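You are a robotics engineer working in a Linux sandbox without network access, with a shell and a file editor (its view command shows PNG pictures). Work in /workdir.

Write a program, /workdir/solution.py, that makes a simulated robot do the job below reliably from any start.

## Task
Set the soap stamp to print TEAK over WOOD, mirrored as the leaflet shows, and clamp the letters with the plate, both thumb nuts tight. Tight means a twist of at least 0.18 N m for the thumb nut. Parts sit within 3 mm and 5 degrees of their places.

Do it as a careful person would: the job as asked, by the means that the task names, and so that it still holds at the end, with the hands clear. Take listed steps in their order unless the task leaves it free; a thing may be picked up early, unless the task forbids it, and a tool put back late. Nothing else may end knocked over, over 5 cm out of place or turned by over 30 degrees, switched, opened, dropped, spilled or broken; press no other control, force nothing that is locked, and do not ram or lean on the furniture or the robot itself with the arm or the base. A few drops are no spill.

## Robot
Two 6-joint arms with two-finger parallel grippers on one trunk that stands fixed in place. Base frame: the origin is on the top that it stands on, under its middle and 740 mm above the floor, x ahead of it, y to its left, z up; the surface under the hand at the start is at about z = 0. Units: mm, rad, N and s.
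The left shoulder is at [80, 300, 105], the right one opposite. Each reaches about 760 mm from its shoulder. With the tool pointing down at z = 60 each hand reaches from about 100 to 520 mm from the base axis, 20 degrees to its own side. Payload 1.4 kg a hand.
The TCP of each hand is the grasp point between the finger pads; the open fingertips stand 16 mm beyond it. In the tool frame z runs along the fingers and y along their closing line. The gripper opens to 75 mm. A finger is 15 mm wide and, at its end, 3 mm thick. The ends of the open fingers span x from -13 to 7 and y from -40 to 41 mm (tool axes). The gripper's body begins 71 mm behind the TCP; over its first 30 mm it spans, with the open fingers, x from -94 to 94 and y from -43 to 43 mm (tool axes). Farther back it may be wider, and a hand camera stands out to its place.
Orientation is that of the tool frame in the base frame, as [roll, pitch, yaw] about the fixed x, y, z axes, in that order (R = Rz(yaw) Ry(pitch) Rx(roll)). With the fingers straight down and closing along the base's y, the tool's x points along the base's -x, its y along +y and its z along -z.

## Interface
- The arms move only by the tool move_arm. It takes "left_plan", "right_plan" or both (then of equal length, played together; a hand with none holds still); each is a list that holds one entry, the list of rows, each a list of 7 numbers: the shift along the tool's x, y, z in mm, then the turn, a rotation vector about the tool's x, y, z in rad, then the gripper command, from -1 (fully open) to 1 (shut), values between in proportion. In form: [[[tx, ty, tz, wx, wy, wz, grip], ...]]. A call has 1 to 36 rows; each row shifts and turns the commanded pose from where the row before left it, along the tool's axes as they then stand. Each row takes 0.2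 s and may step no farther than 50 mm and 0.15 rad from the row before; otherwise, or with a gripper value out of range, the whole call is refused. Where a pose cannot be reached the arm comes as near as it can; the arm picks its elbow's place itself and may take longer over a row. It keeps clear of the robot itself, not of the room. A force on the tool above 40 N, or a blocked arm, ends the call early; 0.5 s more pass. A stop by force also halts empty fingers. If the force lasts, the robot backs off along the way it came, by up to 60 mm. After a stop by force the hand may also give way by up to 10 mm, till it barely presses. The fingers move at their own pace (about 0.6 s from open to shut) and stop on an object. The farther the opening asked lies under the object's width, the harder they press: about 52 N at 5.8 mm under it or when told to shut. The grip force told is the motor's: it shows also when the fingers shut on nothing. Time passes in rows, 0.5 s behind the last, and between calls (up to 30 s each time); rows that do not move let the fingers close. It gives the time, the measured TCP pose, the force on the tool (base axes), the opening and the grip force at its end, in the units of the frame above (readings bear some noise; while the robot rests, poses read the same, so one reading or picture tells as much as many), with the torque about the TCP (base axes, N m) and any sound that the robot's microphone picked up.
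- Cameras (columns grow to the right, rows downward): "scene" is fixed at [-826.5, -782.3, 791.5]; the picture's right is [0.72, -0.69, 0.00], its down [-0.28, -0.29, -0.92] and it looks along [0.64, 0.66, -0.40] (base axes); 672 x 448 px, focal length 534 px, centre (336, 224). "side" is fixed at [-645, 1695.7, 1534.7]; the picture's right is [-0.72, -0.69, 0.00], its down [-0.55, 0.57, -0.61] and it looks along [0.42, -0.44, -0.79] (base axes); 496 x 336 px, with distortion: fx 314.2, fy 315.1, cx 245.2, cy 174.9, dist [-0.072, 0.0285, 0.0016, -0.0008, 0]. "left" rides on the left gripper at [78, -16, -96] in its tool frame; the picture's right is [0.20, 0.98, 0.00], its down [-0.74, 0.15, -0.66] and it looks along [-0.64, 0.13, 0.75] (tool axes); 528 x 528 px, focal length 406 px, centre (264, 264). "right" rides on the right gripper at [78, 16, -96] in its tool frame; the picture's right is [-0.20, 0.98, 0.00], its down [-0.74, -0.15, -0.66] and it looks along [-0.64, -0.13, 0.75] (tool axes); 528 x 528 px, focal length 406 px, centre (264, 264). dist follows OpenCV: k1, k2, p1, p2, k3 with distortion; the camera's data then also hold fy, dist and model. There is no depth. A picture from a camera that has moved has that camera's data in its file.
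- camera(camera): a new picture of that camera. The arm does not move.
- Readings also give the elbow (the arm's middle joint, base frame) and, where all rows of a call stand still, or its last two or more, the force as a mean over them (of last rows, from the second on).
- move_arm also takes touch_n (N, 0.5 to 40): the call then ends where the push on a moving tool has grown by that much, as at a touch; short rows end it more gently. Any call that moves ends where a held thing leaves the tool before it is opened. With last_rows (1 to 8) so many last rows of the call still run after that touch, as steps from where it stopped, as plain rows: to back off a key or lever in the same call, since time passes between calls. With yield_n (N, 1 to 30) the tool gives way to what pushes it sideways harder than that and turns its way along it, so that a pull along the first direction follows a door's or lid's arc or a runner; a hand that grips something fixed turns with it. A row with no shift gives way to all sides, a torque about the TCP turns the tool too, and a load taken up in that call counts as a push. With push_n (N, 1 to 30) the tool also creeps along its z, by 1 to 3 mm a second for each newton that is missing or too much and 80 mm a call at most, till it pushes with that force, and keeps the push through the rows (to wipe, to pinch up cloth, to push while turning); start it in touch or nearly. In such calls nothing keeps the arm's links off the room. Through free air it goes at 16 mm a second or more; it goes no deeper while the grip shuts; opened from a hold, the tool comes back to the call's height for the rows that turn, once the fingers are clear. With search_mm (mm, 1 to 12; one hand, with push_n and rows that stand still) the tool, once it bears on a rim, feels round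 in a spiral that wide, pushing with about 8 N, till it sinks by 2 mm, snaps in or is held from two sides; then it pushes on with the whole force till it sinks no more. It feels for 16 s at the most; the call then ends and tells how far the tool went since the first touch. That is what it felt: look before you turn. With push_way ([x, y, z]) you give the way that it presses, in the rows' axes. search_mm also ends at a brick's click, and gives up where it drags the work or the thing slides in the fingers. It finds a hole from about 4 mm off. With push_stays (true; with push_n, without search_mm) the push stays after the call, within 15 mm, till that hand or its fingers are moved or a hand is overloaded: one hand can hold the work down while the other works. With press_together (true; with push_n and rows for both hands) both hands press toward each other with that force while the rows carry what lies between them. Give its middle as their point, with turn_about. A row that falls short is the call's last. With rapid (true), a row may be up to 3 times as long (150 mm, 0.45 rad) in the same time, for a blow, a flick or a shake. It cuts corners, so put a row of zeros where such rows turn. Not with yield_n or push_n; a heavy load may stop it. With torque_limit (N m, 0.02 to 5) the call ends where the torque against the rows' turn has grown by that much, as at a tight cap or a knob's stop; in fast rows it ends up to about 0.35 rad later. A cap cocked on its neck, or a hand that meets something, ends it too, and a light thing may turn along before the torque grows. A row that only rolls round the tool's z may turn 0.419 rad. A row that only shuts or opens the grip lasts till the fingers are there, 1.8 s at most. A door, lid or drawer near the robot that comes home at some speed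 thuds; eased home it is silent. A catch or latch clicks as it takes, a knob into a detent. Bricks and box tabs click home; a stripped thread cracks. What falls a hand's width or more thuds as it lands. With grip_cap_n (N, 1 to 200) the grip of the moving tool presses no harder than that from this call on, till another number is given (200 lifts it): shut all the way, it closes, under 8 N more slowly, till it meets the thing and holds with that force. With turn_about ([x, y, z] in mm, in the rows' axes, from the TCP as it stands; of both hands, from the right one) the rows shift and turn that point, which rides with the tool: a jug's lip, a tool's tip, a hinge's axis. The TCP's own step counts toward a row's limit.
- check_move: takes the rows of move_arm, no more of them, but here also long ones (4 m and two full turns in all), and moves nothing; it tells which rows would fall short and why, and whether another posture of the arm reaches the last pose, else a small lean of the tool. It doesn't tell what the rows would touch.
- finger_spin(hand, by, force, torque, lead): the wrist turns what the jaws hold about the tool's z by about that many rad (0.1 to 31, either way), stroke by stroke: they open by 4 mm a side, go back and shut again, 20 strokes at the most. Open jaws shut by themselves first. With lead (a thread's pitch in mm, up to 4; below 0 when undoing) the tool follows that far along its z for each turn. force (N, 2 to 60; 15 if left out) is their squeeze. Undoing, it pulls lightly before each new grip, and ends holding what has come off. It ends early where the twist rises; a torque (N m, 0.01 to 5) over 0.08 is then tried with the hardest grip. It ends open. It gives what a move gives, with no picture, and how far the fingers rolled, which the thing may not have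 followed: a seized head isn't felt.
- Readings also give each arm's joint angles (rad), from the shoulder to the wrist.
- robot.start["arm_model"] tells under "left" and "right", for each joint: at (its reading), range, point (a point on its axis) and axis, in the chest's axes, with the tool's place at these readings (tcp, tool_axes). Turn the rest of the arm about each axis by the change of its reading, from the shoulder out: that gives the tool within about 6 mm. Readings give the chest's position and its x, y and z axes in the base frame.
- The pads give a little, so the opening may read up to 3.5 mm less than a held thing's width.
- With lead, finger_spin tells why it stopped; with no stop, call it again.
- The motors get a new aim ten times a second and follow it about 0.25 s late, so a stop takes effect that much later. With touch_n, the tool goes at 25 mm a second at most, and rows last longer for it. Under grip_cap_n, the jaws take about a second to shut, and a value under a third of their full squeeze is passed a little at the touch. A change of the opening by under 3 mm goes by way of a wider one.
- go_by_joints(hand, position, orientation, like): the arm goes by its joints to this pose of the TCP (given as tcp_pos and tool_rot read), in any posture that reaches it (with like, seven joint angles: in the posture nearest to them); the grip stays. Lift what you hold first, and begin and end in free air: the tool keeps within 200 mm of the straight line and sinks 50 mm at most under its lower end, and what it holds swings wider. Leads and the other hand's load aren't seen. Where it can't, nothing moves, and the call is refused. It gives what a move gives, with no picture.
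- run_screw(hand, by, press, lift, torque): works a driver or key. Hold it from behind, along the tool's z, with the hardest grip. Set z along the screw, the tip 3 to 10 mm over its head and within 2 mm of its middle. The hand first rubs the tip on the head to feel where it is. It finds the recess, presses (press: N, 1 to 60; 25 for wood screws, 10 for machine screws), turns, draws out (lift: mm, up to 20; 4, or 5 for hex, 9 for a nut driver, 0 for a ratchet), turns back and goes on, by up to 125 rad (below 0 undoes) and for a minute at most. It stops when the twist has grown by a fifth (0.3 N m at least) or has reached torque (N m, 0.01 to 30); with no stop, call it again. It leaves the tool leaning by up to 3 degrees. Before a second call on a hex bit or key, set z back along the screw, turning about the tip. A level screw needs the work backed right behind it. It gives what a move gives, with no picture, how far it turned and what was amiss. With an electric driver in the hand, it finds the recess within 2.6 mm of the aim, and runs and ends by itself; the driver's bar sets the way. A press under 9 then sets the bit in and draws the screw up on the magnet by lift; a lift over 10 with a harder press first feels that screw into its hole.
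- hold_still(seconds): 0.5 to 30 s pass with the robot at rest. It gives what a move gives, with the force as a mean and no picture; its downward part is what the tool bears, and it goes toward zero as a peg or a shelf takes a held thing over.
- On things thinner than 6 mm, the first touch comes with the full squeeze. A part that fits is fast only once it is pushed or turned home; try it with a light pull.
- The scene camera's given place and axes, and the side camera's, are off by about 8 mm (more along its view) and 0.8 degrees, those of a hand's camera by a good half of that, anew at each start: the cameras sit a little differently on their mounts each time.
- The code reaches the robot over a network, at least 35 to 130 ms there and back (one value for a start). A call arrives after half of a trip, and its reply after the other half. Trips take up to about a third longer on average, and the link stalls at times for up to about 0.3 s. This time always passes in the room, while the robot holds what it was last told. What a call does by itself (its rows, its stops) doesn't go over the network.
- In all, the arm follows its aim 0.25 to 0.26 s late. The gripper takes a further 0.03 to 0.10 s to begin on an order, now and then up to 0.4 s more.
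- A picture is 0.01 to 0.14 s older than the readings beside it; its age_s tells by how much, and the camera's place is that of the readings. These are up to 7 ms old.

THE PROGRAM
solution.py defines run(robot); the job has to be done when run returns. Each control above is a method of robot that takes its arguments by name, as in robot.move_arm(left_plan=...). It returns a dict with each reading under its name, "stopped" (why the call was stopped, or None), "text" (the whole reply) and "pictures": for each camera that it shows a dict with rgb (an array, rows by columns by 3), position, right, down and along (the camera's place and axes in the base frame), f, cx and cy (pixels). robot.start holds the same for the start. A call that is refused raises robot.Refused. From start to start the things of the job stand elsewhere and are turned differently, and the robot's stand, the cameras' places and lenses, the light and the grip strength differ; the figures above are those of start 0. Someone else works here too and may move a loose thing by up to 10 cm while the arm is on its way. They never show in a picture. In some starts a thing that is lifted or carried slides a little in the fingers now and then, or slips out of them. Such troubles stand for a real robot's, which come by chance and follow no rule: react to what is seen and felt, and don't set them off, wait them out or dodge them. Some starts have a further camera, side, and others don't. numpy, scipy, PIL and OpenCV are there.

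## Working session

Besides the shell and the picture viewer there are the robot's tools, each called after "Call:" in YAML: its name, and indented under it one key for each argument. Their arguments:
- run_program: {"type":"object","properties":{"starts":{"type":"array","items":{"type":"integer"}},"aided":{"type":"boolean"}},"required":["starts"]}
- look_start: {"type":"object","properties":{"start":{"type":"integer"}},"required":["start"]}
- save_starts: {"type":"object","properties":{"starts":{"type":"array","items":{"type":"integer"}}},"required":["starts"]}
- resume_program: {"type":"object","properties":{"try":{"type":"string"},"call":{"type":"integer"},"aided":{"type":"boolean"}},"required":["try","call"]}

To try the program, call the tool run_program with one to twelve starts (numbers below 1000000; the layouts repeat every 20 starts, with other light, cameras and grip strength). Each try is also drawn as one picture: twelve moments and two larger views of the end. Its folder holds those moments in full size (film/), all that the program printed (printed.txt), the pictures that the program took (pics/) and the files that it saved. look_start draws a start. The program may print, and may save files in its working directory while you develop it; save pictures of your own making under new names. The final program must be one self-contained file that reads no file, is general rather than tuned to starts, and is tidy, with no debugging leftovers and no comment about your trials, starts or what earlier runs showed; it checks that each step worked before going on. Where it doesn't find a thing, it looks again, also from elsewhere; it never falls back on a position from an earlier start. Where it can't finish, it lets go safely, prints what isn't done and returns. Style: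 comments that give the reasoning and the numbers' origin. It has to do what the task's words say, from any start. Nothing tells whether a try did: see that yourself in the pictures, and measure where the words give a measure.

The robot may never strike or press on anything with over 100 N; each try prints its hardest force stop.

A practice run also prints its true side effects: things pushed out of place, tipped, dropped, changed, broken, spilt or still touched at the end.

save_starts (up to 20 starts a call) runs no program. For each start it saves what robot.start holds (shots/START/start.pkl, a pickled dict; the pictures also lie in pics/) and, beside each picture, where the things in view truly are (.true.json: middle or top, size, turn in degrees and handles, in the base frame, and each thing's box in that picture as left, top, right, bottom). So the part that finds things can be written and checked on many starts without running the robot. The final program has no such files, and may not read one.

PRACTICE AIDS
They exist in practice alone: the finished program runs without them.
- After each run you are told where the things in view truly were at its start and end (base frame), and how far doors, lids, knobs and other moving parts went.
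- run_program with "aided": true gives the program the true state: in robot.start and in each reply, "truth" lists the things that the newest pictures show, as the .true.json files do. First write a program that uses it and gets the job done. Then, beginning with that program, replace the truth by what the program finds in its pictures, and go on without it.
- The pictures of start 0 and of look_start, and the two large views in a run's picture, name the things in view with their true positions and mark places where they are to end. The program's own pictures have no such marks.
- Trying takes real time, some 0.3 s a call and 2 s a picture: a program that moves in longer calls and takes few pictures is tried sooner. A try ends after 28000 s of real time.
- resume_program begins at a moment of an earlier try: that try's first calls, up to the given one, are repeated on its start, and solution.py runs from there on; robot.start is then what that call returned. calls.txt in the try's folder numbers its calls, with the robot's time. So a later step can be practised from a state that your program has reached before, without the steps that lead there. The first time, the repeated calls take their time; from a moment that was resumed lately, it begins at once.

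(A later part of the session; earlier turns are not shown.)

View /workdir/pics/m.png

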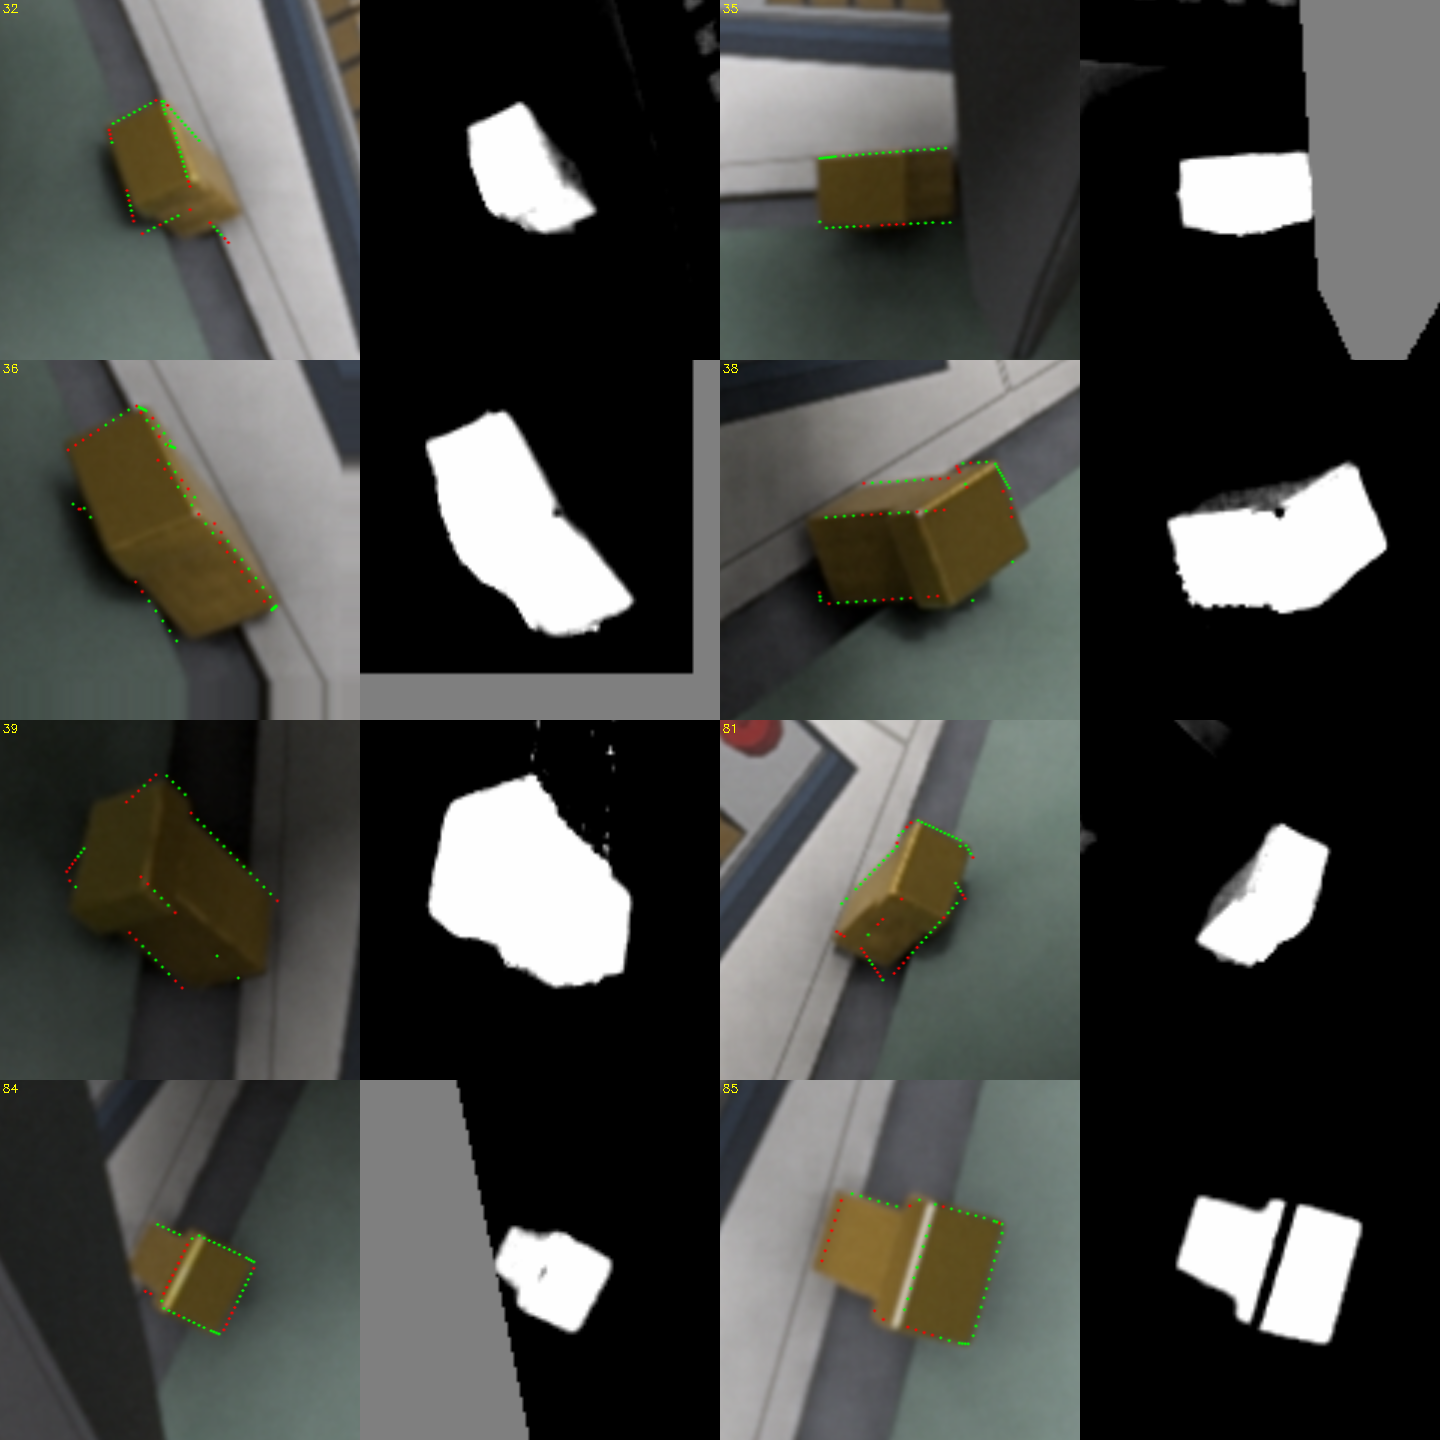

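```bash
cd /workdir; ls; wc -l src/*; cat build.sh; grep -n "clear_holder" -A45 src/j_steps.py src/i_job.py | head -150
```

```text
build.sh
dev
pics
runs
shots
solution.py
src
start0
t.py
    98 src/a_math.py
   161 src/b_shapes.py
   256 src/c_vision.py
    45 src/d_kin.py
   244 src/e_finding.py
   283 src/f_bench.py
   244 src/g_arm.py
   294 src/h_plan.py
   396 src/i_job.py
   510 src/j_steps.py
  2531 total
#!/bin/bash
# ./build.sh dev|final
cd /workdir
if [ "$1" = final ]; then cat src/[a-z]_*.py | grep -v '#DBG' > solution.py; else cat src/[a-z]_*.py dev/hook.py $2 > solution.py; fi
python3 -c "
import time;t=time.time()
import solution;print('built',round(time.time()-t,1),'s')"
src/j_steps.py:146:                self.clear_holder(goal, so_far)
src/j_steps.py-147-            if any(earlier.block is None for earlier in so_far[:-1]):
src/j_steps.py-148-                return
src/j_steps.py-149-            arm = self.fetch(BLOCK, goal, pocket.letter)
src/j_steps.py-150-            for shift in pocket.SHIFTS:
src/j_steps.py-151-                choice, holder = self.hover(arm, goal)
src/j_steps.py-152-                if self.insert(arm, pocket, holder, pocket.halves[choice], shift):
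src/j_steps.py-153-                    break
src/j_steps.py-154-                arm.lift(12)
src/j_steps.py-155-            else:
src/j_steps.py-156-                raise Setback("it does not go into its pocket")
src/j_steps.py-157-            pocket.block = self.leave_in_place(arm, goal.opening, pocket.seat)
src/j_steps.py-158-            arm.lift(30)
src/j_steps.py-159-        if self.misplaced([pocket], 1, arm):
src/j_steps.py-160-            self.take_out(goal, pocket)
src/j_steps.py-161-            raise Setback("it does not stand right in its pocket")
src/j_steps.py-162-
src/j_steps.py-163-    @staticmethod
src/j_steps.py-164-    def insert(arm, pocket, holder, half, shift):
src/j_steps.py-165-        """Feels the block's foot into its pocket. Returns whether it has sunk in."""
src/j_steps.py-166-
src/j_steps.py-167-        def tool(inside, height, lean=pocket.LEAN):
src/j_steps.py-168-            """The block is straightened only as far as the wrist gets."""
src/j_steps.py-169-            tools = np.array([spun(holder @ pocket.leaning(inside, height, more), half) @ arm.grip
src/j_steps.py-170-                              for more in np.linspace(lean, pocket.LEAN, 6)])
src/j_steps.py-171-            return tools[np.argmax(arm.margin(tools) > 0.005)]
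src/j_steps.py-172-
src/j_steps.py-173-        def corner():
src/j_steps.py-174-            """How far inside the lowest corner is, and how high."""
src/j_steps.py-175-            place = apply(inverse(holder) @ spun(arm.load, half), pocket.foot_corner)
src/j_steps.py-176-            return (place - pocket.corner) * (Z - pocket.outwards)
src/j_steps.py-177-
src/j_steps.py-178-        def tell(what):  #DBG
src/j_steps.py-179-            dbg("note", "   ", what, corner(), "f", holder[:3, :3].T @ arm.force)  #DBG
src/j_steps.py-180-
src/j_steps.py-181-        arm.glide(tool(pocket.BESIDE, 5), pace=5)
src/j_steps.py-182-        tell("over")  #DBG
src/j_steps.py-183-        for depth in np.arange(1, -15, -2.5):
src/j_steps.py-184-            top = corner()[2]
src/j_steps.py-185-            if top > 9:
src/j_steps.py-186-                raise Setback("something is in its way")
src/j_steps.py-187-            arm.glide(tool(pocket.BESIDE, depth), pace=2.5, pressing=True)
src/j_steps.py-188-            tell("top")  #DBG
src/j_steps.py-189-            # In free air too a joint may stick for a step, but there the force reads under 1.5 N.
src/j_steps.py-190-            if top - corner()[2] < 1 and (arm.force[2] > 2 or corner()[2] - depth > 4.5):
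src/j_steps.py-191-                break
--
src/j_steps.py:253:    def clear_holder(self, goal, pockets):
src/j_steps.py-254-        """Sets aside any block that has fallen on the holder while these pockets were being filled.
src/j_steps.py-255-
src/j_steps.py-256-        Among the letters it may not be made out, or leave no room for the fingers. Then the pockets are
src/j_steps.py-257-        emptied, from the one that it was meant for backwards; twice over, as it may be in the way of that.
src/j_steps.py-258-        """
src/j_steps.py-259-        for pocket in pockets[::-1] * 2:
src/j_steps.py-260-            for _ in range(3):
src/j_steps.py-261-                fallen = self.fallen_on_holder(BLOCK)
src/j_steps.py-262-                if fallen is None:
src/j_steps.py-263-                    break
src/j_steps.py-264-                try:
src/j_steps.py-265-                    self.take(fallen, self.plan_for(fallen, goal))
src/j_steps.py-266-                except Setback as setback:
src/j_steps.py-267-                    dbg("note", "SETBACK in clearing", setback)  #DBG
src/j_steps.py-268-                for arm in self.arms:
src/j_steps.py-269-                    self.empty(arm, goal)
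src/j_steps.py-270-            if not self.cluttered():
src/j_steps.py-271-                break
src/j_steps.py-272-            dbg("note", "CLEARING", pocket.letter)  #DBG
src/j_steps.py-273-            for thing in self.bench.loose(BLOCK):
src/j_steps.py-274-                if self.bench.over_holder(thing.middle):
src/j_steps.py-275-                    self.bench.things.remove(thing)
src/j_steps.py-276-            if pocket.block is None:
src/j_steps.py-277-                pocket.block = Thing(BLOCK, self.bench.holder @ pocket.seat, in_place=True)
src/j_steps.py-278-                self.bench.things.append(pocket.block)
src/j_steps.py-279-            self.take_out(self.letter_goal(pocket), pocket)
src/j_steps.py-280-            self.bench.search_anew(self.bench.holder[:3, 3])
src/j_steps.py-281-        self.trouble = None
src/j_steps.py-282-
src/j_steps.py-283-    def take_out(self, goal, pocket):
src/j_steps.py-284-        """Sets aside what was left in a pocket, to be read anew. Among the others it can't be made
src/j_steps.py-285-        out, so it is taken where it was left, at a height between the pocket's floor and its rim."""
src/j_steps.py-286-        block, pocket.block = pocket.block, None
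src/j_steps.py-287-        if block is None:
src/j_steps.py-288-            return
src/j_steps.py-289-        block.frame, block.bad_grips = shifted(block.frame, POCKET_DEPTH / 2 * Z), []
src/j_steps.py-290-        for _ in range(3):
src/j_steps.py-291-            if block in self.bench.things:
src/j_steps.py-292-                with contextlib.suppress(Setback):
src/j_steps.py-293-                    plan = self.plan_for(block, goal)
src/j_steps.py-294-                    plan.arm.set_opening(plan.approach.opening)
src/j_steps.py-295-                    self.go(plan.arm, drawn_back(block.frame @ plan.grip @ plan.approach.skew))
src/j_steps.py-296-                    self.grasp(block, plan)
src/j_steps.py-297-        if block in self.bench.things:      # it has fallen over
src/j_steps.py-298-            self.bench.things.remove(block)
```

```bash
cd /workdir; cat src/e_finding.py; cat /tmp/s4.py
```

```text
# ----------------------------------------------------------------------------------------------
# Finding the parts in pictures
# ----------------------------------------------------------------------------------------------

# Halfway between the hue of each material and that of the nearest other one (wood, or the board).
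HUE_LIMIT = {"blue": 0.09, "steel": -0.045, "brass": 0.09, "red": 0.11}

# The raised letters as they read on the blocks, that is mirrored: strokes 1.8 mm wide. N, I and L
# lie on the board as well and must not be mistaken for the others.
STROKES = {
    "T": [[(-5.5, 5.5), (5.5, 5.5)], [(0, 5.5), (0, -5.5)]],
    "E": [[(-5, 5.5), (4.3, 5.5), (4.3, -5.5), (-5, -5.5)], [(4.3, 0), (-3, 0)]],
    "A": [[(-5.3, -5.5), (0, 5.5), (5.3, -5.5)], [(-3, -1.4), (3, -1.4)]],
    "K": [[(4.2, 5.5), (4.2, -5.5)], [(-4.5, 5.5), (3.8, 0), (-4.5, -5.5)]],
    "W": [[(-5.7, 5.5), (-3, -5.5), (0, 2), (3, -5.5), (5.7, 5.5)]],
    "O": [[(-2.3, 5.4), (2.3, 5.4), (5.3, 2.3), (5.3, -2.3), (2.3, -5.4), (-2.3, -5.4), (-5.3, -2.3),
           (-5.3, 2.3), (-2.3, 5.4)]],
    "D": [[(4.2, 5.5), (4.2, -5.5), (-1, -5.5), (-5.2, -2.3), (-5.2, 2.3), (-1, 5.5), (4.2, 5.5)]],
    "N": [[(-4.6, 5.5), (-4.6, -5.5), (4.6, 5.5), (4.6, -5.5)]],
    "I": [[(0, 5.5), (0, -5.5)]],
    "L": [[(3.7, 5.5), (3.7, -5.5), (-4.3, -5.5)]]}
LETTERS = "".join(STROKES)
# A letter counts as read where its votes lead by this much. One good view gives an O a lead of
# about 0.4 over a D, and the other letters over 1.
SURE = 0.4


def resting_turns(*families, spin=0.0):
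    return [[turn(yaw * DEG * Z) @ turn(np.array(tip) * DEG) @ turn(spin * Z) for yaw in yaws]
            for tip, yaws in families]


# A block stands, lies on a flat side, or lies on its foot's flange with the head lower; its ends are
# much alike in silhouette, so each way round is tried. A nut lies flat, leans, stands on its rim or
# lies upside down.
RESTING = {
    BLOCK: resting_turns(((0, 0, 0), range(0, 180, 15)), *itertools.product(
        ((0, 90, 0), (96, 0, 0)), (range(0, 180, 15), range(180, 360, 15)))),
    NUT: resting_turns(((0, 0, 0), [0]), *[((tip, 0, 0), range(0, 360, 30)) for tip in (20, 40, 60)],
                       ((90, 0, 0), range(0, 360, 20)), ((180, 0, 0), [0]), spin=FLAT / 2)}


def evidence_of(shot, colour, view):
    """1 where a pixel has that colour, -1 where it hasn't, 0 where it is covered or washed out."""
    return np.float32(np.clip((shot.channel(colour) - HUE_LIMIT[colour]) / 0.03, glare(shot.rgb) - 1, 1) * view)


def search_flat(shots, shape, height, middle, extent):
    """Likely frames, best first, of the holder or the plate with its top face at that height."""
    cell = 3.0
    steps = np.arange(-extent - 120, extent + 120, cell)
    grid = np.stack([*np.meshgrid(middle[0] + steps, middle[1] + steps), np.full((len(steps),) * 2, height)], -1)
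    total = np.zeros(grid.shape[:2], np.float32)
    for shot in shots:
        pixels = np.float32(shot.pixel_of(grid))
        near = np.linalg.norm(grid - shot.camera[:3, 3], axis=-1) < 520
        total += near * cv2.remap(evidence_of(shot, shape.colour, shot.open_view()), pixels[..., 0], pixels[..., 1],
                                  cv2.INTER_LINEAR)
    total = np.clip(total, -1, 1)
    kernel_grid = np.stack(np.meshgrid(*[np.arange(-40, 41) * cell] * 2), -1)
    half, top = shape.corners.max(0)[:2], shape.corners[:, 2].max()
    found = []
    for yaw in np.arange(0, 180, 4) * DEG:
        outside = (np.abs(kernel_grid @ turn(yaw * Z)[:2, :2]) - half).max(-1)
        kernel = np.float32(np.where(outside < 0, 1, -0.7 * (outside > 3) * (outside < 18)))
        _, score, _, (column, row) = cv2.minMaxLoc(cv2.matchTemplate(total, kernel, cv2.TM_CCORR))
        found.append((score / (outside < 0).sum(), lying_flat(*grid[row + 40, column + 40] - top * Z, yaw)))
    return sorted(found, key=lambda entry: -entry[0])


def read_letter(shot, frame, view):
    """How well each letter, at each quarter turn, matches the block's top face (correlation)."""
    ray = unit(inverse(frame)[:3, 3] - BODY_TOP * Z)
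    steps = np.arange(-32, 33) / 4
    face = np.stack([*np.meshgrid(steps, steps), np.full((len(steps),) * 2, BODY_TOP)], -1)
    pixels = np.float32(shot.project(frame, face))
    inner = slice(6, -6)
    scores = np.zeros((len(LETTERS), 4))
    if ray[2] < 0.3 or shot.look_up(view, pixels[inner, inner].reshape(-1, 2)).mean() < 0.97:
        return scores
    seen = cv2.remap(shot.rgb[..., :2].sum(2), pixels[..., 0], pixels[..., 1], cv2.INTER_LINEAR)
    seen = np.log(np.minimum(seen, np.float32(np.percentile(seen[inner, inner], 85))) + 20)     # without glints
    # A raised stroke hides a strip of the face behind it, and a far one is blurred.
    hidden = -ray[:2] / ray[2] * (LETTER_TOP - 0.3 - BODY_TOP)
    blur = 4 * frame[2, 3] / shot.focal * 0.9
    for (index, letter), quarter in itertools.product(enumerate(LETTERS), range(4)):
        drawn = np.full(seen.shape, 255, np.uint8)
        for stroke, share in itertools.product(STROKES[letter], np.linspace(0, 1, 2 + int(norm(hidden)))):
            corners = np.array(stroke) @ turn(quarter * np.pi / 2 * Z)[:2, :2].T + share * hidden
            cv2.polylines(drawn, [np.int32((corners * 4 + 32) * 16)], False, 0, 6, shift=4)
        drawn = cv2.GaussianBlur(np.float32(drawn), (0, 0), blur)[inner, inner]
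        scores[index, quarter] = cv2.matchTemplate(seen, drawn, cv2.TM_CCOEFF_NORMED).max()
    return np.clip(scores, 0, 0.95)


def collar_side(shot, frame, view):
    """A nut's frame, turned over if the picture has the grey collar on the wheel's other face."""
    over = frame @ turn_about((COLLAR_HEIGHT + NUT_HEIGHT) / 2 * Z, np.pi * X)
    facing = unit(inverse(frame)[:3, 3] - NUT.middle)[2]
    plain, collared = (frame, over) if facing > 0 else (over, frame)
    on_wheel = view & (cv2.erode(shot.paint(shot.blank(), frame, NUT.solids), np.ones((3, 3), np.uint8)) > 0)
    rings = [shot.project(collared, ring) for ring in (circle(0.7 * COLLAR_RADIUS, 0), circle(12, COLLAR_HEIGHT))]
    collar, wheel = (shot.look_up(shot.channel("red"), ring[shot.look_up(on_wheel, ring)]) for ring in rings)
    if abs(facing) < 0.3 or min(len(collar), len(wheel)) < 6 or np.median(wheel) < HUE_LIMIT["red"]:
        return frame
    return collared if np.median(collar) < 0.3 * np.median(wheel) else plain


class Sighting:
    """A part as one picture shows it. Its frame is in the base frame."""

    def __init__(self, shot, shape, fit, view):
        frame = collar_side(shot, fit.frame, view) if shape is NUT else fit.frame
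        # A tilt that is within the error of a fit is taken for such an error.
        self.shape, self.share, self.frame = shape, fit.share, shape.levelled(shot.camera @ frame, 2.2)
        self.middle = apply(self.frame, shape.middle)
        self.distance = norm(self.middle - shot.camera[:3, 3])
        self.in_view = shot.look_up(view, shot.project(fit.frame, shape.edges[:, :3])).mean()
        self.votes, self.merit = np.zeros((len(LETTERS), 4)), fit.share
        if shape is BLOCK:
            scores = read_letter(shot, fit.frame, view)
            # Log-likelihoods. Far, slanting and badly fitted faces are misread, so they count less.
            steepness = unit(inverse(fit.frame)[:3, 3] - BODY_TOP * Z)[2]
            self.votes = -np.log(1 - scores ** 2) * (
                ramp(steepness, 0.35, 0.7) * ramp(self.distance, 420, 270) * ramp(fit.share, 0.35, 0.7))
            # A letter's top points along the foot, which is plain to see on a lying block.
            self.votes[:, 1::2] *= self.frame[2, 2] > 0.9
            crosswise = scores[:, 1::2].max() > max(0.6, scores[:, ::2].max() + 0.08)
            self.merit += 0.25 * max(0, scores[:, ::2].max() - 0.5) - 0.3 * crosswise
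        self.worth = (max(self.merit, 0) * self.in_view) ** 2 / self.distance


def sight(shot, shape, frame, view, leaning=False):
    """Fits a part near this frame. Unless it leans, its height and tilt are known better than its place."""
    height, tilt = (4, 0.2) if leaning or shape.leans(frame) else (2.5, 0.03)
    sightings = []
    # The flanges hardly show in a silhouette, so a standing block is tried both ways.
    for guess in [frame] + [spun(frame, np.pi / 2)] * int(shape is BLOCK and frame[2, 2] > 0.9):
        to_base = np.kron(np.eye(2), guess[:3, :3])
        trust = to_base.T @ weights(5, 5, height, tilt, tilt, 0.15) @ to_base
        guess = shot.seen_from_here(guess)
        fit = fit_shape(shot, shape, guess, trust, 8 if guess[2, 3] > 200 else 14, view,
                        restarts=6 if frame[2, 2] < 0.9 else 2)
        sightings.append(Sighting(shot, shape, fit, view))
    best = max(sightings, key=lambda sighting: sighting.merit)
    best.votes[:, ::2] += 3 * (best.share - min(s.share for s in sightings)) * ramp(best.distance, 420, 270)
    return best


def find_plate(shot, view, expected):
    """The plate, at an expected frame or wherever else the picture shows it; None if it doesn't."""
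    def guesses():
        yield from ((frame, 0.06) for frame in expected)
        # It lies low, on its rests or on the board, or else askew on the letters.
        for height, tilt in ((RESTS_TOP, 0.06), (45, 0.2)):
            score, frame = search_flat([shot], PLATE, height, shot.point_at(shot.centre + (0, -100), height), 200)[0]
            if score > 0.2:
                yield frame, tilt

    for frame, tilt in guesses():
        trust = weights(8, 8, 80 * tilt, tilt, 0.7 * tilt, 0.06)
        fit = fit_shape(shot, PLATE, shot.seen_from_here(frame), trust, 25, view, restarts=8)
        dbg("fit", "plate", shot, PLATE, fit, shot.seen_from_here(frame))  #DBG
        if fit.share > 0.6 and fit.matched > 40:
            return Sighting(shot, PLATE, fit, view)
    return None


def silhouette_matches(shot, shape, evidence, pixel, ground_at):
    """For each way of resting, the frame whose silhouette covers most of the colour near this pixel."""
    # Near an edge, the part may be on the one level or on the other.
    grounds = {ground_at(shot.point_at(pixel, height) + aside) for height in (4, 20, 36)
               for aside in 6 * np.array([X, -X, Y, -Y])}
    scale = min(1.0, 1.2 * apply(inverse(shot.camera), shot.point_at(pixel, max(grounds) + 12))[2] / shot.focal)
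    to_patch = np.c_[scale * np.eye(2), 60 - scale * pixel]
    patch = cv2.warpAffine(evidence, to_patch, (120, 120))
    # A block's dark letter, and a nut's collar and highlight, are parts of them.
    patch = cv2.morphologyEx(patch, cv2.MORPH_CLOSE, np.ones((5, 5) if shape is BLOCK else (15, 15), np.uint8))
    if shape is NUT:        # only the dark bore tells which way it leans
        red = np.log(cv2.warpAffine(shot.rgb[..., 0], to_patch, (120, 120), borderValue=255) + 10)
        square = np.ones((11, 11), np.uint8)
        patch[(cv2.erode(patch, square) > 0) & (cv2.morphologyEx(red, cv2.MORPH_BLACKHAT, square) > 0.4)] = -1
    results = []
    for ground, family in itertools.product(grounds, RESTING[shape]):
        tried = []
        for rotation in family:
            height = ground - ((shape.corners - shape.middle) @ rotation[2]).min()
            frame = pose(shot.point_at(pixel, height) - rotation @ shape.middle, rotation)
            drawn = np.zeros((76, 76), np.float32)
            parts = [(solid, 1) for solid in shape.solids]
            facing = unit(apply(inverse(frame), shot.camera[:3, 3]))[2]
            if abs(facing) > 0.3 and shape is NUT:
                parts.append((circle(BORE / 2, NUT_HEIGHT * (facing > 0)), -2))
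            elif facing > 0.3:      # seen from aside, a block's face is too dark to show its hue
                parts.append((shape.solids[1][4:], 0.2 + 0.8 * ramp(facing * rotation[2, 2], 0.7, 0.9)))
            for solid, value in parts:
                corners = (shot.project(shot.seen_from_here(frame), solid) - pixel) * scale + 38
                cv2.fillConvexPoly(drawn, cv2.convexHull(np.int32(corners * 16)), value, shift=4)
            _, score, _, place = cv2.minMaxLoc(cv2.matchTemplate(patch, drawn, cv2.TM_CCORR))
            moved = shot.point_at(pixel + (np.array(place) - 22) / scale, height) - shot.point_at(pixel, height)
            tried.append((score, score / max(np.abs(drawn).sum(), 1), shifted(frame, moved)))
        results.append(max(tried, key=lambda entry: entry[0]))
    return sorted(results, key=lambda entry: -entry[0])


def likeliest(shot, shape, view, matches):
    """The best sighting from these matches, if any. Most parts stand, and few lean on something or into a pocket."""
    best, best_odds = None, 0
    for leaning, (score, filled, frame) in itertools.product((False, True), matches):
        good = best is not None and best.share > 0.7
        firm = frame[2, 2] > 0.98 and frame[2, 3] < HOLDER_TOP - 1
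        if filled < 0.25 or score < (0.8 if good else 0.65) * matches[0][0] or leaning and (good or firm):
            continue
        sighting = sight(shot, shape, frame, view, leaning)
        odds = score / matches[0][0] + sighting.merit + 0.1 * (sighting.frame[2, 2] > 0.98) - 0.15 * leaning
        if sighting.share > 0.35 and odds > best_odds:
            best, best_odds = sighting, odds
    return best


def find_parts(shot, shape, view, ground_at):
    """All blocks, or all nuts, that the picture shows within 420 mm.

    From under 30 degrees above the ground, a standing block can't be told from one that lies farther off.
    """
    evidence = evidence_of(shot, shape.colour, view)
    sightings = []
    for _ in range(14):
        depth = cv2.distanceTransform(np.uint8(cv2.GaussianBlur(evidence, (0, 0), 1) > 0.3), cv2.DIST_L2, 3)
        _, radius, _, pixel = cv2.minMaxLoc(depth)
        if radius < 3:
            break
        pixel = np.array(pixel, float)
        distance = norm(shot.point_at(pixel, BOARD_TOP + 12) - shot.camera[:3, 3])
        done = cv2.circle(shot.blank(), tuple(pixel.astype(int)), int(radius + 3), 1, -1)
        if distance < min(420, 2 * (shot.camera[2, 3] - BOARD_TOP - 12)) and radius * distance / shot.focal > 2.5:
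            sighting = likeliest(shot, shape, view, silhouette_matches(shot, shape, evidence, pixel, ground_at))
            if sighting is not None:
                sightings.append(sighting)
                done |= shot.cover([(shot.seen_from_here(sighting.frame), shape)], 5)
        evidence[done > 0] = np.minimum(evidence[done > 0], 0)
    return sightings


def dbg(*a):pass
exec(open('/workdir/dev/lib.py').read())
run='031_start186';ims=[]
for m in load_run(run):
    if m['pic']<31: continue
    shot=load_shot(m);ht=[t for t in m['truth'] if t['name']=='type holder'];G=lying_flat(*ht[0]['centre'][:2],HOLDER_TOP,ht[0]['yaw']*DEG)
    P=apply(m['holder']@inverse(G),np.array([521,-48,16.]));u=shot.pixel_of(P);v=shot.open_view()
    if not(30<u[0]<500 and 30<u[1]<500 and shot.look_up(v,u[None])[0] and norm(P-shot.camera[:3,3])<330): continue
    j,a=job_at(m);b=j.bench
    ss=[s for s in find_parts(shot,BLOCK,v,b.ground_at) if norm(s.middle-P)<40]
    print(m['pic'],'d%.0f'%norm(P-shot.camera[:3,3]),[f"{(s.middle-P).round()} t{np.degrees(np.arccos(np.clip(s.frame[2,2],-1,1))):.0f} sh{s.share:.2f} v{s.in_view:.1f} behind{b.behind_leaflet(shot.camera[:3,3],s.middle)[0]}" for s in ss])
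    im=big(shot,3);ev=cv2.resize(((evidence_of(shot,'brass',v)+1)*127).astype('u1'),None,fx=3,fy=3)
    for s in ss: overlay(im,shot,BLOCK,shot.seen_from_here(s.frame),3)
    ims+=[label(cropat(im,u,120,3),str(m['pic'])),cv2.cvtColor(cropat(ev,u,120,3),cv2.COLOR_GRAY2BGR)]
    if len(ims)>=16: break
mont(ims,4)
```

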